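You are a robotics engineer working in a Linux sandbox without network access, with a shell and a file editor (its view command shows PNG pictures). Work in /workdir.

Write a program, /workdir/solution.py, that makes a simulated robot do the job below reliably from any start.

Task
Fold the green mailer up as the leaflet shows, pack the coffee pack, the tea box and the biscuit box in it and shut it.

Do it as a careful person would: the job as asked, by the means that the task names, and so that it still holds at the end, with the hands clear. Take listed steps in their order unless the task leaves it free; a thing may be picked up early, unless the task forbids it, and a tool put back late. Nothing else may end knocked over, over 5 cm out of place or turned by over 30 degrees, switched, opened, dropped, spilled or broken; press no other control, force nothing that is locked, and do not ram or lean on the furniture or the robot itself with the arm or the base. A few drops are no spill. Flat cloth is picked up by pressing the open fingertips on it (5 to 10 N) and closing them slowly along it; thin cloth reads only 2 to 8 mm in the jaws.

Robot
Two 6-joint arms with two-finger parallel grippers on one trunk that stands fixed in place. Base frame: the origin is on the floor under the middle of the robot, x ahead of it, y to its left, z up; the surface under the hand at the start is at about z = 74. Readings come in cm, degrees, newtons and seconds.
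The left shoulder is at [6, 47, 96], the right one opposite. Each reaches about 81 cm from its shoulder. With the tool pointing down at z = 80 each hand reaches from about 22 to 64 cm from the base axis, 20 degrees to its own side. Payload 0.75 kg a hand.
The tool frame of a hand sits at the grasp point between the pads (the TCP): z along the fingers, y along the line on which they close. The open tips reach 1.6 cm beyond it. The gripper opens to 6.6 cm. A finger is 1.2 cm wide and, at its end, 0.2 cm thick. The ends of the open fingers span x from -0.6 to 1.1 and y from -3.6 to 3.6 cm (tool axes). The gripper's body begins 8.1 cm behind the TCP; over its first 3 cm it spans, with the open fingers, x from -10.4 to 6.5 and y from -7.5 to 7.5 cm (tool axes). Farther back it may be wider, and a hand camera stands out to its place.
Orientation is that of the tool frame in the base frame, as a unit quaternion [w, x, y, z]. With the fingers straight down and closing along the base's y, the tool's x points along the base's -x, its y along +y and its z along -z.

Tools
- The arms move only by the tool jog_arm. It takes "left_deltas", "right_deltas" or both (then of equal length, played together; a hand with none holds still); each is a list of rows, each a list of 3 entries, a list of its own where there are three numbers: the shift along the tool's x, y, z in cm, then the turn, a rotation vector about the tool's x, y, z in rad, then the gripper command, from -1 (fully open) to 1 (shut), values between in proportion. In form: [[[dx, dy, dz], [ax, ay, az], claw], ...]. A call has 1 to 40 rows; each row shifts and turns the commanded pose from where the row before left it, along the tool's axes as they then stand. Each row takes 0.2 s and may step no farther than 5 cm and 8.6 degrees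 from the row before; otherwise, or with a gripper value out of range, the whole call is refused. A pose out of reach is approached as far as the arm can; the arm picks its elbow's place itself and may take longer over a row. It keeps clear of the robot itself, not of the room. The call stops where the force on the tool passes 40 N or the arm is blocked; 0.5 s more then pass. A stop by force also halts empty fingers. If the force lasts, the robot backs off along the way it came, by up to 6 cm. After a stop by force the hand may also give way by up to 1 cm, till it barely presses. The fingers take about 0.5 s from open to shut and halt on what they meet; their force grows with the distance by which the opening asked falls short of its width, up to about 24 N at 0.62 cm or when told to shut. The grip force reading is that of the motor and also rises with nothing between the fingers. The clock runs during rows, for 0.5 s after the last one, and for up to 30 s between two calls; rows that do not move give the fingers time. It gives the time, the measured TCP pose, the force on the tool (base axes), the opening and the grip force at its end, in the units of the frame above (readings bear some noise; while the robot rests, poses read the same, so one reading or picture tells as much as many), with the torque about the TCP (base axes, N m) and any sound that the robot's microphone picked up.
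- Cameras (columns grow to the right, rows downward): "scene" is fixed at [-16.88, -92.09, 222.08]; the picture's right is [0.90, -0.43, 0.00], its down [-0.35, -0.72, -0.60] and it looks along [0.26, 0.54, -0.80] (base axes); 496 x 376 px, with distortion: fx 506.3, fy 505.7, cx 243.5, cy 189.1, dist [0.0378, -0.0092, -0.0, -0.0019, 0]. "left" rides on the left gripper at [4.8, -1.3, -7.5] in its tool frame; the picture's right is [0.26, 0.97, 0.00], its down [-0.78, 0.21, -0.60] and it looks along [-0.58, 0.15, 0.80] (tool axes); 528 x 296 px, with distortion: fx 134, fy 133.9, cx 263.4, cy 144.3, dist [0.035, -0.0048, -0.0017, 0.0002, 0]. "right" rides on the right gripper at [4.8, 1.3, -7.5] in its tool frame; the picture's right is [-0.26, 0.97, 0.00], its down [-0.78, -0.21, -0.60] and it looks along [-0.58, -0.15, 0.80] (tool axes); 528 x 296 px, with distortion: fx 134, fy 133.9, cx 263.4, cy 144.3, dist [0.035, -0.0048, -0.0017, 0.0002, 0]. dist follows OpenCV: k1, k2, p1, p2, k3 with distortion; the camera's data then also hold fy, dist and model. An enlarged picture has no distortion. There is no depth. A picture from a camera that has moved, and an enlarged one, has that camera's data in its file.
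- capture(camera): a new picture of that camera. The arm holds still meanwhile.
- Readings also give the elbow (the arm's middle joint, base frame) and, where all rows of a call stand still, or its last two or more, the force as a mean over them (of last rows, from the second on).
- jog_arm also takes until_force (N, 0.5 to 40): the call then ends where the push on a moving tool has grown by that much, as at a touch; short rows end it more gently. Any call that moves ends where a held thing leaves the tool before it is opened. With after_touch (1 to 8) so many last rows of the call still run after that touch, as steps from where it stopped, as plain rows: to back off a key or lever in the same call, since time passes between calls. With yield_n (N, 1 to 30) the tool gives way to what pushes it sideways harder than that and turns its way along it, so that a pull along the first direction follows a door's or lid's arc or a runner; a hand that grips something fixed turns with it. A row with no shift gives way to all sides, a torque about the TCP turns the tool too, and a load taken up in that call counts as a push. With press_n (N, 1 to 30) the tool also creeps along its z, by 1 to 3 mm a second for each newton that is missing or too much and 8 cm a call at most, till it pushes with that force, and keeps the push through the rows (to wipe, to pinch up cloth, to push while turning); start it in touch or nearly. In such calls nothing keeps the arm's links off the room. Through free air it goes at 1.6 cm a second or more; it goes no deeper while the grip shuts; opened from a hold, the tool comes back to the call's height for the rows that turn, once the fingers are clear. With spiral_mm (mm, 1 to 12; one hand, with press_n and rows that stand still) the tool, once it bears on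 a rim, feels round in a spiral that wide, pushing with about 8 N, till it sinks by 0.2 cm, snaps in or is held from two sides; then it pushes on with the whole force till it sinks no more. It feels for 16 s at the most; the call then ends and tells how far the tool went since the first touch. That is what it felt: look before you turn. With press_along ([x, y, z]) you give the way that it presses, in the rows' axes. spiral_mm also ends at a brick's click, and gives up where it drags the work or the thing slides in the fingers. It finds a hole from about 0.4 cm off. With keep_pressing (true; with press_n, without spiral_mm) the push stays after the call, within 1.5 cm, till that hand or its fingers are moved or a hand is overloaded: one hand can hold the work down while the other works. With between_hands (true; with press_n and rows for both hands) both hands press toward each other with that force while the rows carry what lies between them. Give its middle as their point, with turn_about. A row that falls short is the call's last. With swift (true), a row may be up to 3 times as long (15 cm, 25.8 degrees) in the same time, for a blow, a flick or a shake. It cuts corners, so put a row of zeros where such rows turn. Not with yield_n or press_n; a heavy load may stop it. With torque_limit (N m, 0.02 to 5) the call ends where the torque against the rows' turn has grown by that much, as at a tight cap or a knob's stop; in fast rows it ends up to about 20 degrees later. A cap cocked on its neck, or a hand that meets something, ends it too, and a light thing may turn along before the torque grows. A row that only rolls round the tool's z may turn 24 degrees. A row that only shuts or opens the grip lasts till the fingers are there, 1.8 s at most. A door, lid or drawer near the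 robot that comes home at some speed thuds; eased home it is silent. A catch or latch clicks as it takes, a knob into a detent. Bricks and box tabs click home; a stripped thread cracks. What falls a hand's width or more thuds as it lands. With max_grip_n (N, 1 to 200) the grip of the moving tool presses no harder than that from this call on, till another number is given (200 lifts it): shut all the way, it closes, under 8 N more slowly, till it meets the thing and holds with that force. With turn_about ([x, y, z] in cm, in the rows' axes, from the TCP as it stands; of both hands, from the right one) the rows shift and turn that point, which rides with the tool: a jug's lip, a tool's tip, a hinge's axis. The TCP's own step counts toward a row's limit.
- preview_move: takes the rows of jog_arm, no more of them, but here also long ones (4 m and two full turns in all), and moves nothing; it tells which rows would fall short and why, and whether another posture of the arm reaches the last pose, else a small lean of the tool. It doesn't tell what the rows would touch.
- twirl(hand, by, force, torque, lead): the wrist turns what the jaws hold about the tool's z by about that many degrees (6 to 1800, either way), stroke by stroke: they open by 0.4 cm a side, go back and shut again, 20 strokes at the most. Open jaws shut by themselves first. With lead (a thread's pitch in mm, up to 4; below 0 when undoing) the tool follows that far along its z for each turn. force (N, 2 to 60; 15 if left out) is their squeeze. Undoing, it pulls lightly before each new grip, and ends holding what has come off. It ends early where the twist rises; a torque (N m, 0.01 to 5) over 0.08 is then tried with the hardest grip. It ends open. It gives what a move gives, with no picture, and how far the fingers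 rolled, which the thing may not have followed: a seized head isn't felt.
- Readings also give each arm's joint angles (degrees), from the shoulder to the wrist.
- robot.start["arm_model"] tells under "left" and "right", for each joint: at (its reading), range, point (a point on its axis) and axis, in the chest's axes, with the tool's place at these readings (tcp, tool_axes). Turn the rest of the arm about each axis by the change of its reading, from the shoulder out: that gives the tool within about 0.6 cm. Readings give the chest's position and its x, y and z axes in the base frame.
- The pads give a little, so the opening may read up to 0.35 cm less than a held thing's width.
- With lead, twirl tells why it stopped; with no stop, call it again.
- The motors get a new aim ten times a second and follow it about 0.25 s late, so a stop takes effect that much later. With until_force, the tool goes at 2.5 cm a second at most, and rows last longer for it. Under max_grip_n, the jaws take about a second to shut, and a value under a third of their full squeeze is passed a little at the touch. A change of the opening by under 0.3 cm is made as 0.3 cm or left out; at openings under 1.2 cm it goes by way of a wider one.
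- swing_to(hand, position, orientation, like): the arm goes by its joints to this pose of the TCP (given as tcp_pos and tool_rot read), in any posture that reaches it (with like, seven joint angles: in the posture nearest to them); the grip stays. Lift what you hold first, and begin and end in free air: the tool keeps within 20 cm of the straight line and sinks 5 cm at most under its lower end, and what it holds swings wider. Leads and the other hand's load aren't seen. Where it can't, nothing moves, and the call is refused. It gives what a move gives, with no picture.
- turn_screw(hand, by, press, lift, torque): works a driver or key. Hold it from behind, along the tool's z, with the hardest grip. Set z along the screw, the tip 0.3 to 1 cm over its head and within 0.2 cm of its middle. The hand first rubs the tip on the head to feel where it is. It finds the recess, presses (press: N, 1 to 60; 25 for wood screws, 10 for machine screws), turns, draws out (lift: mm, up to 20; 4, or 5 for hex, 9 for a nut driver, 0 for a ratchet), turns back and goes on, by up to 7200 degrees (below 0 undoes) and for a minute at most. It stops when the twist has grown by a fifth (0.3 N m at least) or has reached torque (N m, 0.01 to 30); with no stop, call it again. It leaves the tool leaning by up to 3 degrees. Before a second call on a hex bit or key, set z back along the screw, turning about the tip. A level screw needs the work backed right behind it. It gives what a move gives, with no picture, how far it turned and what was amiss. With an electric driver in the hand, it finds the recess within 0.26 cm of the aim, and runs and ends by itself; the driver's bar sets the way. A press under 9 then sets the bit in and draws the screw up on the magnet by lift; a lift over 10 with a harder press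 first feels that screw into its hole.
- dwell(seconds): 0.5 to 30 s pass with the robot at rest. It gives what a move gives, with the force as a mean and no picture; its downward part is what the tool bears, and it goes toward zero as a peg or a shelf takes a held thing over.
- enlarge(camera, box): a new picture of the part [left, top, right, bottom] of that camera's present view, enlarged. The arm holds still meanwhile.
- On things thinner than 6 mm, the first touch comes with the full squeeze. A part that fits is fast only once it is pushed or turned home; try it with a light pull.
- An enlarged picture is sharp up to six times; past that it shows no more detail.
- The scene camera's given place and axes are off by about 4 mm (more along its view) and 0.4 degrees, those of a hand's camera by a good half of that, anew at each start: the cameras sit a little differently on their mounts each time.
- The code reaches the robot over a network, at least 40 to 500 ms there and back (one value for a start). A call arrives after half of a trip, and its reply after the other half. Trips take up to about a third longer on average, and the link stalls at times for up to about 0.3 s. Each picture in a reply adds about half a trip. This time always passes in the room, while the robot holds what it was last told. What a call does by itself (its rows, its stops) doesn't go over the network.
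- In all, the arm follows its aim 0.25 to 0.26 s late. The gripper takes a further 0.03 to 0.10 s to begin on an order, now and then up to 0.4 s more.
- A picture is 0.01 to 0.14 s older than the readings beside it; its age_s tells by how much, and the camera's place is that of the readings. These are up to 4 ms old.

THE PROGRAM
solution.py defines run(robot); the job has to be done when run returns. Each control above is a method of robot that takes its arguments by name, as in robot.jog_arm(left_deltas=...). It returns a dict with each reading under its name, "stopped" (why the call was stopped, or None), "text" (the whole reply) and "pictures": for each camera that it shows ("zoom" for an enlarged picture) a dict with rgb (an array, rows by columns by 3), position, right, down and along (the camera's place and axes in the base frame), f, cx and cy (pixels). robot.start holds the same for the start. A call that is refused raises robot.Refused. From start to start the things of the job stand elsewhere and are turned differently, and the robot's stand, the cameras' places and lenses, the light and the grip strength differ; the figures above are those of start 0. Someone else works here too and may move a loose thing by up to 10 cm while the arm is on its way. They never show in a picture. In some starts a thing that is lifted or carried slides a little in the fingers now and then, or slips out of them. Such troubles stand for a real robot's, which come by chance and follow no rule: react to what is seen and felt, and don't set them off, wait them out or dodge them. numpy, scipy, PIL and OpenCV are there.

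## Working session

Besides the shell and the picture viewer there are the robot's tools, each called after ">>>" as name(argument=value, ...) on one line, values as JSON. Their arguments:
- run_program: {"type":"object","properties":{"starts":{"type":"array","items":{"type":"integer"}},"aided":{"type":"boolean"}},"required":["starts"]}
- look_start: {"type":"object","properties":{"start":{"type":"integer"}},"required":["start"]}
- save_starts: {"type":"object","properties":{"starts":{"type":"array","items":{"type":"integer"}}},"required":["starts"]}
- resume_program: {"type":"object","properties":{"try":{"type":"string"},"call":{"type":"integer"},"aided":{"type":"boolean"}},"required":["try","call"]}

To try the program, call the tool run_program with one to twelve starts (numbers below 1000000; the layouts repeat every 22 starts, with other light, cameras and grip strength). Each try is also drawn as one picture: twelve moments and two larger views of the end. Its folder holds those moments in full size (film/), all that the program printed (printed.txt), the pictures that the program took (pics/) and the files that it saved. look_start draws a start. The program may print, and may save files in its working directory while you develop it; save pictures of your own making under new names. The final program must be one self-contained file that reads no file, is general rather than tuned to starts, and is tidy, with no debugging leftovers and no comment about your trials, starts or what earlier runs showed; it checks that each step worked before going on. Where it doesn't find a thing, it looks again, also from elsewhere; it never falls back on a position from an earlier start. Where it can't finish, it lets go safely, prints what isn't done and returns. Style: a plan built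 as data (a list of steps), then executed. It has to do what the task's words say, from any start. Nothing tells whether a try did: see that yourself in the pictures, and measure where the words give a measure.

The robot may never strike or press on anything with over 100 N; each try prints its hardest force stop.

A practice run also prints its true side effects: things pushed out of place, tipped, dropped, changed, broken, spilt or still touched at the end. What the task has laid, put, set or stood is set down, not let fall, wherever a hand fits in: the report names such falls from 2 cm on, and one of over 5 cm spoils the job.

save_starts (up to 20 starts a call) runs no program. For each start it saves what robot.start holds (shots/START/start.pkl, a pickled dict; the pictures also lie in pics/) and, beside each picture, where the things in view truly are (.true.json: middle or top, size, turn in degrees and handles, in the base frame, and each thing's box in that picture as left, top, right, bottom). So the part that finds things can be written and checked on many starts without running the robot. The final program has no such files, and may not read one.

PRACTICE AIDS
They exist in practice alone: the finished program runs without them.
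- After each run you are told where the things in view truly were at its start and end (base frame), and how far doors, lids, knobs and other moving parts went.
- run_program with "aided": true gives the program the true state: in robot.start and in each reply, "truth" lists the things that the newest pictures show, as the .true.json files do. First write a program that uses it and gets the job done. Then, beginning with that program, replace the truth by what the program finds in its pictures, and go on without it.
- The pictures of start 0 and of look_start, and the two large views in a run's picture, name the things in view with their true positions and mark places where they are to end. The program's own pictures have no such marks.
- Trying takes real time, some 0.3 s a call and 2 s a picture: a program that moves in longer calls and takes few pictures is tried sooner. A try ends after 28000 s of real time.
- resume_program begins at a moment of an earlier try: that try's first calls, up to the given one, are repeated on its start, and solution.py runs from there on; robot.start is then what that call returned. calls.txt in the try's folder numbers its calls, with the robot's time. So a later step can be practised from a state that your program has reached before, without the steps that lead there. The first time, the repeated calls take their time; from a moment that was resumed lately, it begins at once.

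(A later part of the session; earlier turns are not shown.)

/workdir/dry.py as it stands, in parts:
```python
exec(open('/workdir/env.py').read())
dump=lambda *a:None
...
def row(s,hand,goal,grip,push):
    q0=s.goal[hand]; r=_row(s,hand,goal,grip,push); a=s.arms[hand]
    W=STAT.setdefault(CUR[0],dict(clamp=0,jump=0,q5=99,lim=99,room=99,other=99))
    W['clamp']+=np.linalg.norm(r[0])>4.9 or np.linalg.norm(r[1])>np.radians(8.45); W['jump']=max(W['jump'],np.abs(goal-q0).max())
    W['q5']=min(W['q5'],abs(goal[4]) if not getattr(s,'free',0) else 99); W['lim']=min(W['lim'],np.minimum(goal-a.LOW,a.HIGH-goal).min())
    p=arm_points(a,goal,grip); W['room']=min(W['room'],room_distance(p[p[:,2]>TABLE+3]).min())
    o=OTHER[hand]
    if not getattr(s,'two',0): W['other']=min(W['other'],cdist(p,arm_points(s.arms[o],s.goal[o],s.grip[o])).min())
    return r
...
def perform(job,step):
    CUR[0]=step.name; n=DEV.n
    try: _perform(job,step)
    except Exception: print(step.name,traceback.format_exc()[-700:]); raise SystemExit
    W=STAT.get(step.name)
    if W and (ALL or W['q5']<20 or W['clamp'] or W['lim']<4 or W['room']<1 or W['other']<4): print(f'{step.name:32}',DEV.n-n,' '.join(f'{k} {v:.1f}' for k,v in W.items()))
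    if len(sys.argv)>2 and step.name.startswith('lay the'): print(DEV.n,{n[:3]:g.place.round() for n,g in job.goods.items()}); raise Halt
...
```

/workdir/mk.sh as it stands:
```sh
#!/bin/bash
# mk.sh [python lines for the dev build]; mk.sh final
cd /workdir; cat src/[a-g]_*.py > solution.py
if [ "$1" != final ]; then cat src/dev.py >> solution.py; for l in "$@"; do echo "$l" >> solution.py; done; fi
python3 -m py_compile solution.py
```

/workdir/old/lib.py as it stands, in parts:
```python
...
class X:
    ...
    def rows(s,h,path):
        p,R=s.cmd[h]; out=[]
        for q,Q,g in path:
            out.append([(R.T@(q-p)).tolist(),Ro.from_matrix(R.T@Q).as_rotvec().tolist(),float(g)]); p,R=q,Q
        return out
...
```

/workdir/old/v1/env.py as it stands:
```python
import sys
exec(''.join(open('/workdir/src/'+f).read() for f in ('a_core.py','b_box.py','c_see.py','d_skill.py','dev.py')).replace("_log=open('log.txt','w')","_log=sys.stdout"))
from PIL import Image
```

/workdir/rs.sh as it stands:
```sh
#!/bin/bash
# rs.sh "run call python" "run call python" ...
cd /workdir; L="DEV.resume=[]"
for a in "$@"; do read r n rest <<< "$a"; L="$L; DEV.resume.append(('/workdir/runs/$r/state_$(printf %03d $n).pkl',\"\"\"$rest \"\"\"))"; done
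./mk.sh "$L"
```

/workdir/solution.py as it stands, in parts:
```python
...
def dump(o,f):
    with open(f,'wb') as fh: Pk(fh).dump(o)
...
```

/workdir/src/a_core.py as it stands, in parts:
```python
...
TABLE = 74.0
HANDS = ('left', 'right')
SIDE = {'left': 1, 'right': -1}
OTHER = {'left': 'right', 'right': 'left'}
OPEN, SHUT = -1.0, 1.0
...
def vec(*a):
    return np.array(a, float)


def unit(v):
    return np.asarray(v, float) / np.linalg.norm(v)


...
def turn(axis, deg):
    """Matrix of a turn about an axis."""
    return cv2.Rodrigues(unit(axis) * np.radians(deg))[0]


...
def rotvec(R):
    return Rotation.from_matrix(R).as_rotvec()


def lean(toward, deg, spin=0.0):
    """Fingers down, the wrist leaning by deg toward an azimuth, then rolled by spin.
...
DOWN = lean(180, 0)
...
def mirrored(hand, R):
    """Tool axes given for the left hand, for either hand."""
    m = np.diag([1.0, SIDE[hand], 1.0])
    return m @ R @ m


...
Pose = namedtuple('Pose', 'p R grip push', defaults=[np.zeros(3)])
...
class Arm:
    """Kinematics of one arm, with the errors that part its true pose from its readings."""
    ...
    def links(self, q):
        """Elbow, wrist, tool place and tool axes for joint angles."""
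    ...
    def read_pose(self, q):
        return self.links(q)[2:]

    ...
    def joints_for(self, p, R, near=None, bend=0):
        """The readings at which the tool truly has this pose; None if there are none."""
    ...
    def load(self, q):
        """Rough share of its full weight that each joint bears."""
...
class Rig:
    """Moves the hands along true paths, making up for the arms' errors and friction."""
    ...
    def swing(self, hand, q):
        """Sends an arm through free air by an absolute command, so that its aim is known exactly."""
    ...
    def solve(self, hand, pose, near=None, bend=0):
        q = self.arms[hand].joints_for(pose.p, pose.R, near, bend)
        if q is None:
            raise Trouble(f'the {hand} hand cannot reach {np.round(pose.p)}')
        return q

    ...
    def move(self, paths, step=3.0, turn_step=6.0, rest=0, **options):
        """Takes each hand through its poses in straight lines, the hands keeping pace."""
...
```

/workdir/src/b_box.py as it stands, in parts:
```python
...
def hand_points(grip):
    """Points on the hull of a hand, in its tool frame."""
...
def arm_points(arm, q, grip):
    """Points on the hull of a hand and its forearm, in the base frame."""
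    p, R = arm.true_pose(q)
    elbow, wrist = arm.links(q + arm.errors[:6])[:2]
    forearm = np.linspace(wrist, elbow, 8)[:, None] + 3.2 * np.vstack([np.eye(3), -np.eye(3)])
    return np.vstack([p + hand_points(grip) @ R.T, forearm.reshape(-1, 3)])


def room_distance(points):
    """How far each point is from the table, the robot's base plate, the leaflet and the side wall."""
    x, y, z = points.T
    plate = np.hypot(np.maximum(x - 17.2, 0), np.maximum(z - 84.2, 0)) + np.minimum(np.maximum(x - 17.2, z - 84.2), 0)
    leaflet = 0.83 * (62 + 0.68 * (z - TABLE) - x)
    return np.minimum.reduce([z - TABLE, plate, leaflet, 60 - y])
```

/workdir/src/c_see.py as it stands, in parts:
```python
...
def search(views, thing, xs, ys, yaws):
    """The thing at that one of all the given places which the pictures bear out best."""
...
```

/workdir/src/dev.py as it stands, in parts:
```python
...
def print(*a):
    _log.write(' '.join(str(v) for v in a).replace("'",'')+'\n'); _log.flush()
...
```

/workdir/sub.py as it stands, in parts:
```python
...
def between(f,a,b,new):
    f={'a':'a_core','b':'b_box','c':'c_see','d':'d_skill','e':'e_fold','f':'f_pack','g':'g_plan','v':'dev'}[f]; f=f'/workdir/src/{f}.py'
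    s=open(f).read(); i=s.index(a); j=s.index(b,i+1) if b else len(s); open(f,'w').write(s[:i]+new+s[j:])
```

View /workdir/runs/077_start8/film.png

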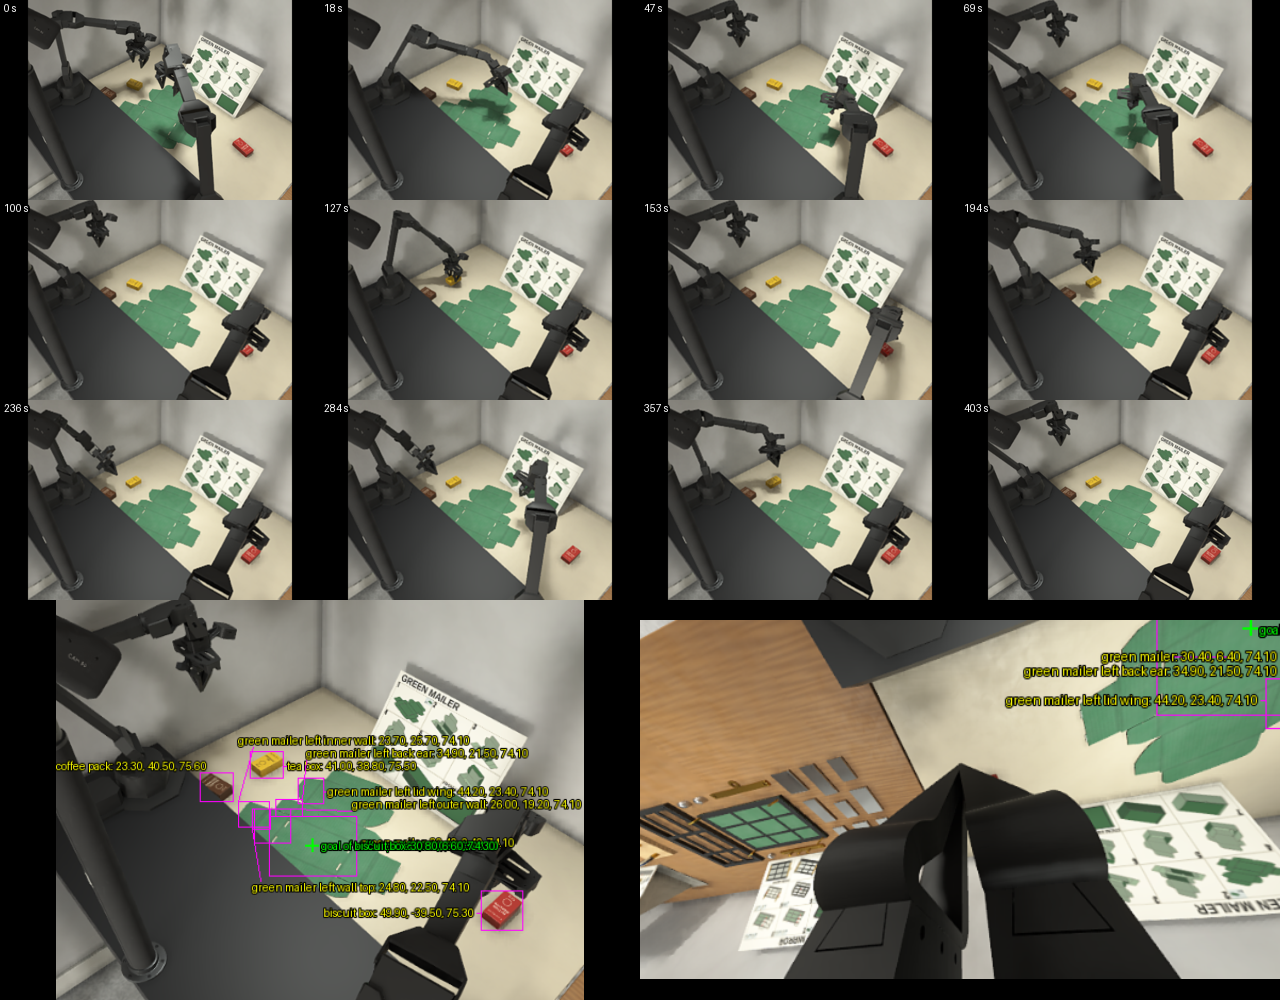

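```bash
cd /workdir && cat env.py sub.py && cat src/a_core.py src/b_box.py > solution.py && cat >> solution.py <<'EOF'

import pickle
def run(robot):
    rig=Rig(robot); rng=np.random.default_rng(1); out=[]
    for h in HANDS: rig.swing(h,rig.solve(h,Pose(vec(33,42*SIDE[h],108),DOWN,SHUT)))
    for h,N in (('left',500),('right',100)):
      arm=rig.arms[h]; s=SIDE[h]
      for grip in (OPEN,SHUT):
        rig.swing(h,rig.solve(h,Pose(vec(36,25*s,100),DOWN,grip))); rig.move({h:Pose(vec(36,25*s,100),DOWN,grip)},rest=4); rig.swing(h,rig.goal[h])
        n=0
        while n<N/2:
            R=mirrored(h,lean(rng.uniform(0,360),rng.uniform(0,55),0)); R=R@turn(Z,rng.uniform(-180,180))
            y=rng.uniform(-8,54)*s; z=rng.choice([rng.uniform(71,80),rng.uniform(78,100)])
            a=vec(36,y,z); b=vec(10,y,z)
            if rng.random()<.25: a=vec(rng.uniform(16,26),y,100); b=a-30*Z
            try:
                qa=rig.solve(h,Pose(a,R,grip)); qs=[qa]
                for t in np.linspace(0,1,27)[1:]:
                    q=arm.joints_for(a+(b-a)*t,R,qs[-1])
                    if q is None: break
                    qs.append(q)
            except Trouble: continue
            if len(qs)<8 or abs(qa[4])<12 or room_distance(arm_points(arm,qs[-1],grip)+Z*0).min()>3 and rng.random()<.7: continue
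            way=list(np.linspace(rig.goal[h],qa,9)[1:])+qs[1:]
            p0,R0=arm.read_pose(rig.goal[h]); rows=[]
            for q in way:
                p,R1=arm.read_pose(q); rows.append([(R0.T@(p-p0)).tolist(),rotvec(R0.T@R1).tolist(),grip]); p0,R0=p,R1
            try: t=robot.preview_move(**{h+'_deltas':rows})['text']
            except robot.Refused as e: t='REFUSED '+str(e)
            out.append((h,grip,np.array(way),t)); n+=1
        rig.swing(h,rig.solve(h,Pose(vec(33,42*s,108),DOWN,SHUT)))
    pickle.dump(out,open('probe.pkl','wb'))
EOF
```

```text
import sys,glob,json
exec(''.join(open(f).read() for f in sorted(glob.glob('/workdir/src/[a-g]_*.py'))+['/workdir/src/dev.py']).replace("_log=open('log.txt','w')","_log=sys.stdout"))
from PIL import Image

def views_of(m):
    out=[]
    for n,arm,cam,pic,q in m:
        v=View(pic); v.camera=cam; v.hand=arm; v.n=n; v.q=q; out.append(v)
    return out
COL={'mailer':(0,200,0),'tea box':(255,255,0),'biscuit box':(255,0,0),'coffee pack':(130,60,0),'bare':(200,200,200),'cut':(255,0,255)}
def classes(v):
    im=np.zeros(v.rgb.shape,np.uint8)
    for k,c in COL.items(): im[v.shows[k]>0.3]=c
    return im
def draw(v,things,scale=2,base=None):
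    im=cv2.resize(np.uint8(np.clip(v.rgb,0,255)) if base is None else base,None,fx=scale,fy=scale,interpolation=cv2.INTER_CUBIC if base is None else cv2.INTER_NEAREST)
    for t,c in things:
        if isinstance(t,Good):
            C=t.corners(); segs=[(C[i],C[j]) for i in range(8) for j in range(i) if bin(i^j).count('1')==1]
        else: segs=[(a,b) for f in t.faces() for a,b in zip(f,np.roll(f,-1,0))]
        for a,b in segs:
            P=np.linspace(a,b,6); P=P[(P-v.camera[0])@v.camera[1][:,2]>1]
            if len(P)>1: cv2.polylines(im,[np.int32(np.clip((v.project(P)+.5)*scale-.5,-1e4,1e4)*16)],False,c,1,cv2.LINE_AA,4)
    return im
def sheet(ims,cols,f='/workdir/v/a.png'):
    h=max(i.shape[0] for i in ims); w=max(i.shape[1] for i in ims); S=np.zeros((h*((len(ims)+cols-1)//cols),w*cols,3),np.uint8)
    for k,i in enumerate(ims): S[k//cols*h:k//cols*h+i.shape[0],k%cols*w:k%cols*w+i.shape[1]]=i
    Image.fromarray(S).save(f)
from builtins import print
def sub(f,a,b,n=1):
    f={'a':'a_core','b':'b_box','c':'c_see','d':'d_skill','e':'e_fold','f':'f_pack','g':'g_plan','v':'dev'}[f]; f=f'/workdir/src/{f}.py'
    s=open(f).read(); assert a in s,(f,a); open(f,'w').write(s.replace(a,b) if n==0 else s.replace(a,b,n))
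def between(f,a,b,new):
    f={'a':'a_core','b':'b_box','c':'c_see','d':'d_skill','e':'e_fold','f':'f_pack','g':'g_plan','v':'dev'}[f]; f=f'/workdir/src/{f}.py'
    s=open(f).read(); i=s.index(a); j=s.index(b,i+1) if b else len(s); open(f,'w').write(s[:i]+new+s[j:])
```

>>> run_program(starts=[5], aided=true)

```text
start 5: the program ran to its end; ended at 98 s after 618 calls; force stops 0; side effects: none; picture: runs/078_start5/film.png
truly, at the start (base frame, cm): green mailer middle [28.8, 5.4, 74.1], turned -80.0 degrees; coffee pack middle [33.4, 35.1, 75.6], turned -163.0 degrees; green mailer inside top [29.2, 5.5, 74.3], turned -80.0 degrees; tea box middle [45.6, 30.5, 75.5], turned -164.0 degrees; biscuit box middle [27.5, -37.1, 75.3], turned -123.0 degrees; green mailer right outer wall middle [31.1, -7.9, 74.1], turned to 0.0 degrees (shut 90.0, open 0.0); green mailer right back ear middle [40.0, -5.6, 74.1], turned to 0.0 degrees (shut 90.0, open 0.0); green mailer right wall top middle [31.7, -11.3, 74.1], turned to 0.0 degrees (shut 90.0, open 0.0); green mailer right inner wall middle [32.3, -14.7, 74.1], turned to 0.0 degrees (shut 90.0, open 0.0); green mailer right front ear middle [22.0, -8.7, 74.1], turned to -0.0 degrees (shut 90.0, open 0.0); green mailer back wall middle [38.0, 7.0, 74.1], turned to -0.0 degrees (shut 90.0, open 0.0); green mailer right lid wing middle [49.1, -2.8, 74.1], turned to 0.0 degrees (shut 90.0, open 0.0); green mailer front wall middle [19.7, 3.9, 74.1], turned to 0.0 degrees (shut 90.0, open 0.0); green mailer left back ear middle [35.7, 19.5, 74.1], turned to 0.0 degrees (shut 90.0, open 0.0); green mailer lid middle [47.0, 8.5, 74.1], turned to -0.0 degrees (shut 90.0, open 0.0); green mailer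 left inner wall middle [25.4, 25.5, 74.1], turned to 0.0 degrees (shut 90.0, open 0.0)
truly, at the end (base frame, cm): green mailer middle [28.8, 5.4, 74.1], turned -80.0 degrees; coffee pack middle [33.4, 35.1, 75.6], turned -163.0 degrees; green mailer inside top [29.2, 5.5, 74.3], turned -80.0 degrees; tea box middle [45.6, 30.5, 75.5], turned -164.0 degrees; biscuit box middle [27.5, -37.1, 75.3], turned -123.0 degrees; green mailer left inner wall middle [25.4, 25.5, 74.1], turned to 0.0 degrees (shut 90.0, open 0.0); green mailer left wall top middle [26.0, 22.2, 74.1], turned to 0.0 degrees (shut 90.0, open 0.0); green mailer left back ear middle [35.7, 19.5, 74.1], turned to 0.0 degrees (shut 90.0, open 0.0); green mailer left outer wall middle [26.5, 18.7, 74.1], turned to 0.0 degrees (shut 90.0, open 0.0); green mailer left lid wing middle [45.2, 19.9, 74.1], turned to 0.0 degrees (shut 90.0, open 0.0); green mailer right inner wall middle [32.3, -14.7, 74.1], turned to 0.0 degrees (shut 90.0, open 0.0); green mailer left front ear middle [17.6, 16.4, 74.1], turned to -0.0 degrees (shut 90.0, open 0.0)
truly, parts that move: green mailer right outer wall turns from 90 (shut) to 0 (open) degrees: 0 at the start, 0 to 0 on the way, 0 at the end; green mailer right back ear turns from 90 (shut) to 0 (open) degrees: 0 at the start, 0 to 0 on the way, 0 at the end; green mailer right wall top turns from 90 (shut) to 0 (open) degrees: 0 at the start, 0 to 0 on the way, 0 at the end; green mailer right inner wall turns from 90 (shut) to 0 (open) degrees: 0 at the start, 0 to 0 on the way, 0 at the end; green mailer right front ear turns from 90 (shut) to 0 (open) degrees: -0 at the start, -0 to -0 on the way, -0 at the end; green mailer back wall turns from 90 (shut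) to 0 (open) degrees: -0 at the start, -0 to -0 on the way, -0 at the end; green mailer right lid wing turns from 90 (shut) to 0 (open) degrees: 0 at the start, 0 to 0 on the way, 0 at the end; green mailer front wall turns from 90 (shut) to 0 (open) degrees: 0 at the start, 0 to 0 on the way, 0 at the end
```

```bash
cd /workdir && cat > pr.py <<'EOF'
exec(open('/workdir/env.py').read())
D=pickle.load(open('runs/078_start5/probe.pkl','rb'))
for d in D[:3]: print(d[3][:420].replace('\n',' | ')); print()
print(Counter(re.sub(r'[\d.]+','#',m) for d in D for m in re.findall(r'row \d+: ([^;]*);',d[3])[:1]))
EOF
python3 pr.py
```

```text
left hand would fall short: row 10, 11, 12, 13, 14, 15, 16 (row 10: the arm would meet the robot's body; short by 0.9 cm and 0.0 degrees; no clear posture reaches the last pose from here)

left hand would fall short: row 24, 25, 26, 27, 28, 29, 30, 31, 32, 33, 34 (row 24: the arm would meet the robot's body; short by 0.7 cm and 0.0 degrees; no clear posture reaches the last pose from here)

left hand would fall short: row 23, 24, 25, 26, 27, 28, 29, 30, 31, 32, 33, 34 (row 23: the arm would meet the robot's body; short by 0.5 cm and 0.0 degrees; no clear posture reaches the last pose from here)

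Counter({"the arm would meet the robot's body": 500, "the arm can't take that pose from this posture": 5})
```

```bash
cd /workdir && cat > pr.py <<'EOF'
exec(open('/workdir/env.py').read())
D=pickle.load(open('runs/078_start5/probe.pkl','rb'))
B=[]
for h,grip,way,t in D:
    m=re.search(r"row (\d+): the arm would meet the robot's body; short by ([\d.]+) cm",t)
    if not m or int(m[1])<=9: continue
    arm=Arm(h); k=int(m[1])-1; p1,R=arm.read_pose(way[k]); p0,_=arm.read_pose(way[k-1]); p=p1-unit(p1-p0)*float(m[2])
    q=arm.joints_for(p,R,way[k])
    if q is not None: B.append((h,grip,q))
pickle.dump(B,open('bound.pkl','wb'))
def plate(P):
    x,y,z=P.T; return np.hypot(np.maximum(x - 17.2, 0), np.maximum(z - 84.2, 0)) + np.minimum(np.maximum(x - 17.2, z - 84.2), 0)
import matplotlib; matplotlib.use('Agg'); import matplotlib.pyplot as plt
rows=[]
for h,g,q in B:
    P=arm_points(Arm(h),q,g); d=plate(P); i=d.argmin(); r=np.hypot(P[:,0]-6,np.abs(P[:,1])-47); j=r.argmin(); rows.append((d[i],i,*P[i],r[j],P[j,2],g,h=='left',q[2]))
A=np.array(rows); print(len(A))
f,a=plt.subplots(2,2,figsize=(13,9))
a[0,0].scatter(np.abs(A[:,3]),A[:,0],c=A[:,4],s=10); a[0,0].set_title('plate dist vs y')
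a[0,1].scatter(A[:,1],A[:,0],c=A[:,7],s=10); a[0,1].set_title('vs point'); a[0,1].set_ylim(-3,5)
a[1,0].scatter(A[:,2],A[:,4],c=np.abs(A[:,3]),s=10); a[1,0].set_title('x z')
k=A[:,0]>2; a[1,1].scatter(A[k,5],A[k,6],c=A[k,9],s=10); a[1,1].set_title('r z')
plt.tight_layout(); plt.savefig('v/a.png',dpi=80)
EOF
python3 pr.py
```

```text
Traceback (most recent call last):
  File "/workdir/pr.py", line 13, in <module>
    import matplotlib; matplotlib.use('Agg'); import matplotlib.pyplot as plt
    ^^^^^^^^^^^^^^^^^
ModuleNotFoundError: No module named 'matplotlib'
```

```bash
cd /workdir && sed -i '/import matplotlib/d; /^f,a=plt/,$d' pr.py && cat >> pr.py <<'EOF'
for lo in range(-10,60,10):
    k=(np.abs(A[:,3])*np.where(A[:,8]==1,np.sign(A[:,3]),-np.sign(A[:,3]))>=lo)&(np.abs(A[:,3])*np.where(A[:,8]==1,np.sign(A[:,3]),-np.sign(A[:,3]))<lo+10)
    if k.any(): print('y',lo,k.sum(),np.percentile(A[k,0],[0,10,50,90,100]))
k=np.abs(A[:,3])<28
H=hand_points(OPEN)
for i in np.unique(A[k,1]).astype(int):
    m=k&(A[:,1]==i); print(i,H[i] if i<len(H) else 'arm',m.sum(),np.percentile(A[m,0],[0,50,100]))
EOF
python3 pr.py
```

```text
499
y -10 26 [-1.08 -0.63  0.41  0.78  0.97]
y 0 66 [-2.23 -0.71  0.28  0.85  1.33]
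y 10 79 [-1.94 -0.68  0.32  0.82  1.41]
y 20 83 [-1.47 -0.49  0.37  0.86  6.28]
y 30 86 [-1.2  -0.43  0.47  2.52  8.5 ]
y 40 100 [-1.48  0.09  0.96  6.14 11.39]
y 50 54 [-1.   -0.26  1.03  7.58 11.86]
0 [0.2 3.4 1.6] 15 [-0.39  0.15  1.41]
1 [ 0.2 -3.4  1.6] 29 [-0.55  0.08  6.28]
4 [-1.3  4.6 -1. ] 4 [0.26 0.7  1.11]
5 [-1.3 -4.6 -1. ] 10 [-0.24  0.46  1.02]
6 [ 1.2  3.3 -1. ] 1 [1.29 1.29 1.29]
8 [ 1.2  4.6 -1. ] 6 [0.48 0.75 1.05]
9 [ 1.2 -4.6 -1. ] 9 [0.41 0.79 1.42]
12 [-2.3  5.9 -3.5] 4 [0.23 0.39 0.72]
13 [-2.3 -5.9 -3.5] 7 [-0.05  0.41  0.54]
16 [ 1.6  5.9 -3.5] 8 [0.1  0.41 0.68]
17 [ 1.6 -5.9 -3.5] 10 [-0.25  0.66  0.87]
20 [-2.9  5.9 -6. ] 1 [0.26 0.26 0.26]
21 [-2.9 -5.9 -6. ] 4 [0.41 0.59 0.71]
24 [ 2.6  5.9 -6. ] 1 [0.97 0.97 0.97]
25 [ 2.6 -5.9 -6. ] 5 [0.64 0.85 1.22]
26 [-1.8 -7.5 -8.1] 5 [-0.22  0.02  0.52]
27 [ -1.8  -7.5 -10.3] 7 [0.25 0.47 0.76]
38 [-1.8  7.5 -8.1] 2 [0.22 0.46 0.71]
39 [ -1.8   7.5 -10.3] 7 [0.02 0.35 0.57]
40 [ 1.8 -7.5 -8.1] 9 [-0.01  0.45  0.57]
41 [  1.8  -7.5 -10.3] 5 [0.37 0.47 0.61]
52 [ 1.8  7.5 -8.1] 5 [-0.04  0.41  0.7 ]
53 [  1.8   7.5 -10.3] 5 [-1.2   0.36  0.55]
60 [ 6.5 -2.5 -7.3] 9 [-1.34 -0.27  0.34]
61 [ 6.5 -2.5 -9.7] 6 [-0.59 -0.23  0.14]
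62 [ 6.5  0.  -7.3] 3 [-0.53 -0.29  0.05]
64 [ 6.5  2.5 -7.3] 14 [-1.6  -0.06  0.49]
65 [ 6.5  2.5 -9.7] 5 [-1.42 -0.48  0.29]
66 [-11.4  -2.2  -8.4] 16 [-1.94 -0.71  0.61]
67 [-11.4  -2.2 -12. ] 6 [0.33 0.43 0.53]
68 [-11.4   2.2  -8.4] 8 [-2.23 -0.68  0.41]
69 [-11.4   2.2 -12. ] 5 [0.1  0.27 0.36]
70 [-8.5 -2.2 -8.4] 1 [-1.66 -1.66 -1.66]
72 [-8.5  2.2 -8.4] 2 [-1.74 -1.58 -1.42]
74 [-5.5 -2.2 -8.4] 2 [0.15 0.19 0.23]
76 [-5.5  2.2 -8.4] 1 [0.3 0.3 0.3]
88 [  2.6  -2.6 -19. ] 2 [-0.39  0.23  0.86]
91 [  2.6   2.6 -16. ] 1 [1.11 1.11 1.11]
93 [  2.6   2.6 -22. ] 2 [-0.58 -0.09  0.4 ]
```

```bash
cd /workdir && sed -i '/^for lo in range/,$d' pr.py && cat >> pr.py <<'EOF'
k=np.nonzero(A[:,0]>1.5)[0]; out=[]
for n in k:
    h,g,q=B[n]; arm=Arm(h); P=arm_points(arm,q,g)[:len(hand_points(g))]; el,wr=arm.links(q)[:2]
    r=np.hypot(np.hypot(P[:,0]-6,np.abs(P[:,1])-47),np.maximum(P[:,2]-96,0)); j=r.argmin()
    up=cdist(P,np.linspace(arm.shoulder,el,30)).min(); out.append((r[j],P[j,2],j,up,q[1],q[2],q[4],A[n,0]))
O=np.array(sorted(out)); print(len(O)); print(O[::2].round(1))
EOF
python3 pr.py
```

```text
499
83
[[  2.8  98.4  69.    2.6 -55.6 159.2  51.4   8.5]
 [  3.4  96.5  68.    3.4 -14.  155.   70.2   4.7]
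 [  3.6  94.   68.    4.1 -44.  159.5  77.    8.5]
 [  4.   97.1  38.    4.  -45.6 159.1  63.3   3.6]
 [  4.2 100.   68.    2.6 -39.2 153.9  71.6   4.6]
 [  4.3 100.3  62.    3.8 -76.8 155.7  85.5  10.2]
 [  4.8  96.2  60.    4.8 -23.1 158.   74.9   3.7]
 [  4.9  96.1  69.    4.9 -32.6 158.9  59.5   6.3]
 [  5.1  96.9   4.    5.1 -37.5 147.9 100.1  10.6]
 [  5.3  99.1  39.    5.1 -52.5 162.5  73.    8.2]
 [  5.5  91.4  66.    6.5  -6.1 153.9  46.4   2.4]
 [  5.8  99.4  39.    5.5 -48.2 162.2  70.    7.6]
 [  6.1  97.   12.    6.1 -40.3 149.3  76.    7.5]
 [  6.4  95.2  39.    6.4 -47.7 164.7  40.9   5.2]
 [  6.5  96.7  26.    6.5 -33.4 156.7  60.    2.3]
 [  6.6  97.   17.    5.5 -34.4 152.1  99.1  11.4]
 [  6.8 102.4  70.    3.3 -42.1 151.2  81.4   7.3]
 [  6.9  94.7  61.    7.  -27.8 160.5  46.6   2. ]
 [  7.   95.7  69.    7.  -36.5 163.2  44.    7.8]
 [  7.2  91.7  65.    8.2 -20.2 167.2 -62.7   2.4]
 [  7.3  93.6   1.    7.5 -11.4 141.9  93.2   6.3]
 [  7.5  93.7  65.    7.8 -34.4 162.8  46.7   1.7]
 [  7.9  93.6   9.    8.  -18.7 145.8  88.8   7.1]
 [  8.1  93.4  41.    8.5 -22.6 161.5  44.3   3.8]
 [  8.2  95.8  41.    8.2 -23.5 161.9  50.2   2.3]
 [  8.2  98.5  64.    7.5 -27.9 149.9  81.1   5.9]
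 [  8.3  97.9  25.    8.2 -15.1 149.   79.6   2.6]
 [  8.4 100.9  26.    7.9 -26.4 148.5  76.3   5.1]
 [  8.6  94.4  16.    8.8 -18.1 146.9  77.5   5.2]
 [  8.6  96.1  13.    8.6 -23.3 145.   77.8   6. ]
 [  8.8  94.   27.    9.  -21.7 158.1  42.2   4.6]
 [  9.   89.3  60.   10.2 -10.1 157.3  38.6   1.7]
 [  9.2  90.9  13.    9.5  -2.1 149.6  66.7   1.9]
 [  9.6  91.9  26.   10.4  -0.3 150.5  59.4   3.2]
 [ 10.1  88.4  69.   11.3  -7.1 158.3  44.2   2. ]
 [ 10.3  90.   67.   11.9   5.8 149.   25.5   1.7]
 [ 10.5  88.   65.   10.7  -8.1 161.9  16.8   1.5]
 [ 10.8  94.1  17.   11.  -13.  142.5  71.    4.3]
 [ 11.2  86.6   1.   11.4  11.9 134.3  88.4   2.3]
 [ 11.3  88.6   0.   10.9   4.4 138.8  89.1   4.3]
 [ 11.5  88.8  40.   13.6  13.4 145.1  50.4   2.3]
 [ 12.   88.9   4.   11.    2.7 138.4  76.3   1.6]]
```

```bash
cd /workdir && python3 - <<'EOF'
from sub import *
between('b','def room_distance(points):',None,'''def body_distance(points):
    """How far each point is from the robot's base plate and from the feet of its arms."""
    x, y, z = points.T
    plate = np.hypot(np.maximum(x - 17.2, 0), np.maximum(z - 84.2, 0)) + np.minimum(np.maximum(x - 17.2, z - 84.2), 0)
    foot = np.linalg.norm([x - 6, np.abs(y) - 47, np.maximum(z - 99, 0)], axis=0) - np.interp(z, (89, 95), (10.8, 7.6))
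    return np.minimum(plate, foot)


def room_distance(points):
    """How far each point is from the robot's body, the table, the leaflet and the side wall."""
    x, y, z = points.T
    leaflet = 0.83 * (62 + 0.68 * (z - TABLE) - x)
    return np.minimum.reduce([body_distance(points), z - TABLE, leaflet, 60 - y])
''')
EOF
python3 - <<'EOF'
exec(open('/workdir/env.py').read())
B=pickle.load(open('bound.pkl','rb'))
print(np.percentile([body_distance(arm_points(Arm(h),q,g)).min() for h,g,q in B],[0,10,50,90,97,100]))
s=open('dry.py').read()
s=s.replace("    o=OTHER[hand]\n","    qa=a.joints_for(*s.aim[hand],goal); W['body']=min(W.get('body',99),body_distance(arm_points(a,goal if qa is None else qa,grip)).min())\n    o=OTHER[hand]\n").replace("W['room']<1 or","W['room']<1 or W['body']<1.4 or")
open('dry.py','w').write(s)
EOF
./rs.sh "077_start2 168 DEV.watch=['raise the back'];DEV.split=1;DEV.stop='push';DEV.eyes=['left'];TRIES=1"; python3 dry.py 5 | awk '$NF<2.5'
```

```text
[-6.26 -1.67  0.15  0.77  1.02  1.42]
bend the front wall              14 clamp 0.0 jump 9.3 q5 32.3 lim 16.5 room 0.6 other 13.3 body -0.2
raise the back wall              26 clamp 0.0 jump 11.3 q5 19.6 lim 9.9 room 1.7 other 10.4 body 1.2
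push the blank outward           9 clamp 0.0 jump 10.0 q5 28.4 lim 30.8 room 0.9 other 27.2 body 0.6
```

>>> resume_program(try="077_start2", call=168, aided=true)

```text
start 2: the program ran to its end; ended at 542 s after 217 calls; force stops 0; side effects: none; picture: runs/079_start2/film.png
truly, at the start (base frame, cm): green mailer middle [29.8, 2.7, 74.1], turned -118.0 degrees; coffee pack middle [23.4, 33.0, 75.6], turned 137.0 degrees; green mailer inside top [30.2, 2.6, 74.3], turned -118.0 degrees; tea box middle [48.6, 33.1, 75.5], turned -95.0 degrees; biscuit box middle [48.1, -32.5, 75.3], turned 161.0 degrees; green mailer left inner wall middle [39.4, 20.8, 74.1], turned to 0.0 degrees (shut 90.0, open 0.0); green mailer left wall top middle [37.8, 17.8, 74.1], turned to 0.0 degrees (shut 90.0, open 0.0); green mailer left outer wall middle [36.2, 14.7, 74.1], turned to 0.0 degrees (shut 90.0, open 0.0); green mailer left front ear middle [27.7, 18.3, 74.1], turned to -0.0 degrees (shut 90.0, open 0.0); green mailer left back ear middle [43.9, 9.7, 74.1], turned to 0.0 degrees (shut 90.0, open 0.0); green mailer right outer wall middle [23.5, -9.2, 74.1], turned to 0.0 degrees (shut 90.0, open 0.0); green mailer right back ear middle [32.0, -12.8, 74.1], turned to 0.0 degrees (shut 90.0, open 0.0); green mailer right wall top middle [21.9, -12.3, 74.1], turned to 0.0 degrees (shut 90.0, open 0.0); green mailer back wall middle [38.1, -1.6, 74.1], turned to -0.0 degrees (shut 90.0, open 0.0); green mailer right inner wall middle [20.3, -15.3, 74.1], turned to 0.0 degrees (shut 90.0, open 0.0); green mailer right front ear middle [15.8, -4.2, 74.1], turned to -0.0 degrees (shut 90.0, open 0.0)
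truly, at the end (base frame, cm): green mailer middle [30.3, -0.5, 74.1], turned -93.0 degrees; coffee pack middle [30.3, 39.1, 75.6], turned 89.0 degrees; green mailer inside top [30.7, -0.6, 74.3], turned -93.0 degrees; tea box middle [48.0, 39.0, 75.5], turned -91.0 degrees; green mailer left inner wall middle [31.5, 19.8, 74.2], turned to 0.2 degrees (shut 90.0, open 0.0); green mailer right inner wall middle [29.1, -20.9, 74.1], turned to 0.3 degrees (shut 90.0, open 0.0); green mailer left lid wing middle [35.7, 10.7, 86.5], turned to 0.2 degrees (shut 90.0, open 0.0); green mailer right lid wing middle [33.6, -12.1, 86.4], turned to 21.4 degrees (shut 90.0, open 0.0); green mailer left wall top middle [31.3, 16.4, 74.2], turned to -0.3 degrees (shut 90.0, open 0.0); green mailer right wall top middle [29.3, -17.5, 74.2], turned to -0.3 degrees (shut 90.0, open 0.0); green mailer right back ear middle [37.1, -13.1, 77.3], turned to -36.7 degrees (shut 90.0, open 0.0); green mailer left outer wall middle [31.1, 12.9, 74.2], turned to 0.0 degrees (shut 90.0, open 0.0); green mailer left back ear middle [38.4, 11.2, 77.3], turned to -36.2 degrees (shut 90.0, open 0.0); green mailer right outer wall middle [29.5, -14.0, 74.2], turned to 0.0 degrees (shut 90.0, open 0.0); green mailer left front ear middle [22.0, 12.7, 74.9], turned to 0.1 degrees (shut 90.0, open 0.0); green mailer right front ear middle [20.5, -12.7, 74.9], turned to 0.0 degrees (shut 90.0, open 0.0)
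truly, parts that move: green mailer left inner wall turns from 90 (shut) to 0 (open) degrees: 0 at the start, 0 to 0.6 on the way, 0.2 at the end; green mailer left wall top turns from 90 (shut) to 0 (open) degrees: 0 at the start, -0.5 to 0 on the way, -0.3 at the end; green mailer left outer wall turns from 90 (shut) to 0 (open) degrees: 0 at the start, 0 to 3.5 on the way, 0 at the end; green mailer left front ear turns from 90 (shut) to 0 (open) degrees: -0 at the start, -0 to 0.1 on the way, 0.1 at the end; green mailer left back ear turns from 90 (shut) to 0 (open) degrees: 0 at the start, -64.7 to 0.1 on the way, -36.2 at the end; green mailer right outer wall turns from 90 (shut) to 0 (open) degrees: 0 at the start, -0.1 to 2 on the way, 0 at the end; green mailer right back ear turns from 90 (shut) to 0 (open) degrees: 0 at the start, -65.6 to 0.1 on the way, -36.7 at the end; green mailer right wall top turns from 90 (shut) to 0 (open) degrees: 0 at the start, -0.3 to 0 on the way, -0.3 at the end
```

```bash
cd /workdir; cut -c1-200 runs/079_start2/log.txt; grep -n "^18[0-4] " runs/077_start2/calls.txt | cut -c1-200
```

```text
from uns/077_start2/state_168.pkl
[168] raise the back wall  t=348
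    #169 jog l [-2.4  5.9  8.1] d[ 0.1 -0.1  0.1] F[-4.  6.  3.] g0.0 | RW=20 FW=14 M [0.  0.1 0.2] 
    #173 jog l [-2.6  6.   1.5] d[-0.1  0.  -0. ] F[-1.  2.  3.] g0.0 |  M [0.  0.1 0.2] 
    #176 jog l [-2.5  5.8  0.6] d[ 0.  -0.2  0.2] F[-3.  5.  3.] g0.0 |  M [0.  0.1 0.2] 
    #179 jog l [-2.4  5.9  0.5] d[ 0.1 -0.1  0.1] F[ 4. -6. 16.] g0.0 |  M [0.  0.1 0.2] 
    #182 jog r [ 19.7 -15.    8.3] d[0.3 0.2 0.1] F[-6. -3.  4.] g6.6 |  M [0.  0.1 0.2] 
    #185 jog r [ 19.7 -14.    4.1] d[ 0.3  0.2 -0.1] F[-5. -2.  3.] g6.6 |  M [0.  0.1 0.2] 
    #188 jog r [ 19.6 -14.    3.2] d[0.3 0.2 0. ] F[-5. -3.  4.] g6.6 |  M [0.  0.1 0.2] 
    #191 jog r [19.5 -8.2  3.1] d[ 0.1 -0.  -0. ] F[-5. -4.  3.] g6.6 | RW=25 M [0.  0.1 0.2] 
    #194 jog r [19.1 -8.3  4.3] d[-0.1 -0.1 -0.6] F[ 7.  4. -7.] g6.6 | BW=5 M [0.  0.1 0.2] 
    #197 jog r [18.8 -8.3  5.8] d[-0.  -0.1 -0.8] F[ 7.  3. -8.] g6.6 | BW=10 RW=28 LID=5 M [0.  0.1 0.2] 
    #200 jog r [17.7 -8.3  7.6] d[-0.  -0.1 -0.7] F[ 9.  3. -7.] g6.6 | BW=16 LID=7 M [0.  0.1 0.2] 
    #203 jog r [16.4 -8.5  9. ] d[ 0.  -0.2 -0.7] F[ 7.  2. -7.] g6.6 | BW=24 M [0.  0.1 0.2] 
    #206 jog r [15.  -8.5 10.3] d[ 0.2 -0.1 -0.7] F[ 8.  3. -6.] g6.6 | BW=31 M [0.  0.1 0.2] 
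    #209 jog r [13.4 -8.8 11.5] d[ 0.2 -0.2 -0.5] F[ 8.  3. -6.] g6.6 | BW=39 M [-0.1  0.2  0.2] 
    #212 jog r [11.7 -9.  12.3] d[ 0.3 -0.3 -0.5] F[ 8.  3. -6.] g6.6 | BW=46 M [-0.1  0.2  0.2] 
    #215 jog r [ 9.9 -9.3 12.9] d[ 0.3 -0.3 -0.5] F[ 8.  1. -6.] g6.6 | BW=53 M [-0.1  0.2  0.2] 
    #218 jog r [ 8.1 -9.5 13.4] d[ 0.4 -0.3 -0.3] F[ 8.  2. -6.] g6.6 | BW=62 M [-0.1  0.2  0.2] 
    #221 jog r [ 6.1 -9.8 13.6] d[ 0.2 -0.2 -0.2] F[ 7.  2. -5.] g6.6 | BW=70 M [-0.1  0.2  0.2] 
    #224 jog r [  4.3 -10.1  13.5] d[ 0.3 -0.3 -0.1] F[ 7.  2. -5.] g6.6 | BW=77 M [-0.1  0.2  0.2] 
    #227 jog r [  2.7 -10.3  13.2] d[ 0.4 -0.3 -0.1] F[ 7.  2. -3.] g6.6 | BW=84 M [-0.1  0.2  0.2] 
    #230 dwe | RW=26 M [-0.1  0.2  0.2] 
    #233 jog r [ 4.3 -9.9 13.7] d[ 0.3 -0.1  0. ] F[-4. -3.  2.] g6.6 | BW=79 M [-0.1  0.2  0.2] 
    #236 jog r [ 6.2 -9.5 13.9] d[ 0.3 -0.   0. ] F[-4. -4.  2.] g6.6 | BW=72 RW=23 LID=4 M [-0.1  0.2  0.2] 
    #239 jog r [ 8.  -9.3 13.7] d[ 0.1 -0.1  0. ] F[-6. -2.  2.] g6.6 | BW=65 M [-0.1  0.2  0.2] 
    #242 jog r [ 9.8 -9.  13.5] d[ 0.1 -0.1  0.1] F[-5. -3.  2.] g6.6 | BW=58 M [-0.1  0.2  0.2] 
    #245 jog r [11.8 -8.7 12.8] d[0.2 0.  0.1] F[-5. -2.  2.] g6.6 | BW=51 LID=2 M [-0.1  0.2  0.2] 
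    #248 jog r [13.5 -8.5 12. ] d[0.1 0.  0.1] F[-6. -3.  2.] g6.6 | BW=45 M [-0.2  0.2  0.2] 
    #251 jog l [-2.5  5.7  0.7] d[ 0.  -0.3  0.3] F[-0.  1. -3.] g0.0 |  M [-0.1  0.2  0.2] 
    #254 jog l [-2.5  5.8 10.4] d[-0.  -0.2  0. ] F[-2. -0. -5.] g0.0 |  M [-0.1  0.2  0.2] 
    #257 jog l [ 3.1 19.2  8. ] d[ 0.1 -0.3  0. ] F[ 6. -3. -3.] g0.0 | RW=21 M [-0.1  0.2  0.2] 
    #260 jog l [ 3.2 19.5  1.6] d[ 0.2 -0.   0.1] F[-3.  3.  4.] g0.0 |  M [-0.1  0.2  0.2] 
    #263 jog l [ 3.2 19.4  0.7] d[ 0.2 -0.1  0.3] F[-6.  3.  8.] g0.0 |  M [-0.1  0.1  0.2] 
    #266 jog l [ 3.3 19.3  0.6] d[ 0.3 -0.2  0.3] F[ 3. -4. 20.] g0.0 |  M [-0.1  0.1 -0.8] 
    #269 jog r [11.8 -8.8 12.7] d[ 0.1 -0.1 -0.1] F[ 6.  1. -4.] g6.6 | BW=50 M [-0.1  0.1 -0.8] 
    #272 jog r [10.1 -9.1 13.2] d[ 0.1 -0.1 -0.1] F[ 6.  3. -4.] g6.6 | BW=57 M [-0.1  0.1 -0.8] 
    #275 jog r [ 8.3 -9.3 13.5] d[ 0.1 -0.2 -0.1] F[ 7.  2. -4.] g6.6 | BW=64 M [-0.1  0.1 -0.8] 
    #278 jog r [ 6.6 -9.6 13.7] d[ 0.2 -0.2 -0.1] F[ 7.  2. -4.] g6.6 | BW=71 M [-0.2  0.1 -0.8] 
    #281 jog r [ 4.8 -9.9 13.7] d[ 0.3 -0.1  0. ] F[ 7.  2. -5.] g6.6 |  M [-0.2  0.1 -0.8] 
    #284 jog r [  3.  -10.1  13.4] d[ 0.2 -0.2  0. ] F[ 6.  1. -4.] g6.6 | LID=4 M [-0.2  0.1 -0.8] 
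    #287 jog r [  1.4 -10.2  13.3] d[ 0.4 -0.2  0. ] F[ 6.  3. -4.] g6.6 |  M [-0.2  0.1 -0.8] 
    #290 jog r [ -0.3 -10.1  13. ] d[ 0.3 -0.1  0.1] F[ 6.  2. -3.] g6.6 |  M [-0.2  0.1 -0.8] 
    #293 jog r [ -2.  -10.2  12.5] d[ 0.3 -0.2  0.1] F[ 6.  3. -3.] g6.6 |  M [-0.2  0.1 -0.8] 
    #296 jog r [ -3.6 -10.2  11.6] d[ 0.2 -0.2  0. ] F[ 2. -1.  3.] g6.6 | RW=25 M [-0.3  0.1 -0.8] 
    #299 jog r [ -5.  -10.2  10.7] d[ 0.2 -0.2  0. ] F[ 2. -1.  4.] g6.6 |  M [-0.3  0.1 -0.8] 
    #302 jog r [ -6.2 -10.2   9.7] d[ 0.2 -0.2  0.1] F[ 2. -0.  4.] g6.6 |  M [-0.3  0.1 -0.8] 
    #305 jog l [ 3.4 19.3  0.7] d[ 0.4 -0.2  0.4] F[-1.  0. -1.] g0.0 |  M [-0.4  0.1 -0.8] 
    #308 jog l [ 3.1 19.5 12.2] d[ 0.1  0.  -0.1] F[-1.  0. -6.] g0.0 |  M [-0.4  0.1 -1.8] 
    #311 jog l [ 2.7  2.9 12.2] d[ 0.  -0.1  0.1] F[-8.  6.  1.] g0.0 | BW=129 M [-0.4  0.1 -1.8] 
    #314 jog l [2.7 2.8 5.3] d[-0.  -0.2  0.3] F[ 3. -0.  2.] g0.0 |  M [-0.4  0.1 -1.8] 
    #317 jog l [2.6 2.9 4.4] d[-0.1 -0.1  0.4] F[ 2. -2.  2.] g0.0 |  M [-0.4  0.1 -1.8] 
    #320 jog l [2.3 3.  3.6] d[-0.1  0.  -0.2] F[-4.  3.  7.] g0.0 | LBE=-2 RBE=-2 BW=136 RW=22 LID=1 M [-0.5  0.2 -1.8] 
    #323 jog r [ -6.4 -19.1   9.7] d[ 0.1 -0.1  0.1] F[ 3.  3. -7.] g6.6 |  M [-0.5  0.2 -1.8] 
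    #326 jog r [ -6.4 -22.1  13.6] d[ 0.1 -0.1 -0. ] F[ 3.  3. -4.] g6.6 |  M [-0.5  0.2 -1.8] 
    #329 jog r [  3.2 -19.4   8.1] d[0.2 0.1 0.1] F[-3. -3.  2.] g0.0 | LBE=-4 RBE=-4 M [-0.5  0.2 -1.8] 
    #332 jog r [  3.2 -19.5   1.5] d[ 0.2  0.  -0. ] F[-3. -3.  3.] g0.0 |  M [-0.5  0.2 -1.8] 
    #335 jog r [  3.3 -19.4   0.6] d[0.3 0.1 0.3] F[-8. -6. 14.] g0.0 |  M [-0.5  0.2 -0.8] 
    #338 jog r [  3.4 -19.5   0.6] d[0.3 0.  0.2] F[ 6.  6. 20.] g0.0 |  M [-0.5  0.2 -0.8] 
    #341 jog l [2.1 3.1 3.1] d[ 0.1  0.1 -0.2] F[ 7. -4. 19.] g0.0 | LBE=-13 RBE=-13 BW=143 M [-0.5  0.2 -0.8] 
    #344 jog l [1.9 3.1 2.8] d[ 0.1  0.1 -0.2] F[ 6. -5. 25.] g0.0 | LBE=-24 RBE=-24 BW=147 M [-0.5  0.2 -0.8] 
    #347 dwe | LBE=-65 RBE=-66 BW=158 LID=-7 M [-0.5  0.2 -0.8] 
    #350 jog l [1.9 2.8 3.1] d[ 0.1 -0.2  0.1] F[-0.  2. -3.] g0.0 | LBE=-36 RBE=-37 BW=143 LID=0 M [-0.5  0.2 -0.8] 
    #353 jog l [2.8 2.8 4. ] d[ 0.2 -0.2  0. ] F[-0.  0. -4.] g0.0 | BW=129 M [-0.5  0.2 -0.8] 
    #356 jog l [3.9 2.9 5. ] d[ 0.2 -0.1  0.2] F[-9.  6.  1.] g0.0 | BW=114 M [-0.5  0.2 -0.8] 
    #359 jog l [5.5 2.8 5.6] d[ 0.1 -0.2  0.2] F[-9.  6.  2.] g0.0 | BW=97 M [-0.5  0.2 -0.8] 
    #362 jog l [7.  2.9 5.6] d[ 0.1 -0.1  0.2] F[-10.   6.   1.] g0.0 |  M [-0.5  0.2 -0.8] 
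    #365 jog l [7.7 3.  5.3] d[ 0.1 -0.   0.1] F[-10.   7.   2.] g0.0 |  M [-0.5  0.2 -0.8] 
    #368 jog l [ 7.6 13.8 11.4] d[ 0.  -0.2  0.2] F[ 8. -6. -2.] g0.0 |  M [-0.5  0.2 -0.8] 
    #371 jog r [  3.3 -19.3   0.8] d[0.3 0.2 0.5] F[-1. -1. -2.] g0.0 |  M [-0.6  0.2 -0.8] 
    #374 jog r [  3.3 -19.3  10.4] d[0.3 0.2 0.1] F[ 0. -0. -5.] g0.0 |  M [-0.6  0.2 -0.8] 
   look #385 [30.2 -0.5 -3.3]  err [-0.05 -0.05 -0.46] [0.99, 0.98, 0.99, 0.98, 0.98]  BW=96 LBE=-38 RBE=-37
calls 385 pics 144 real 490 cpu 11
180:180 387.6 s jog_arm
181:181 392.2 s jog_arm
182:182 395.1 s jog_arm
183:183 400.2 s jog_arm
184:184 402.8 s jog_arm
```

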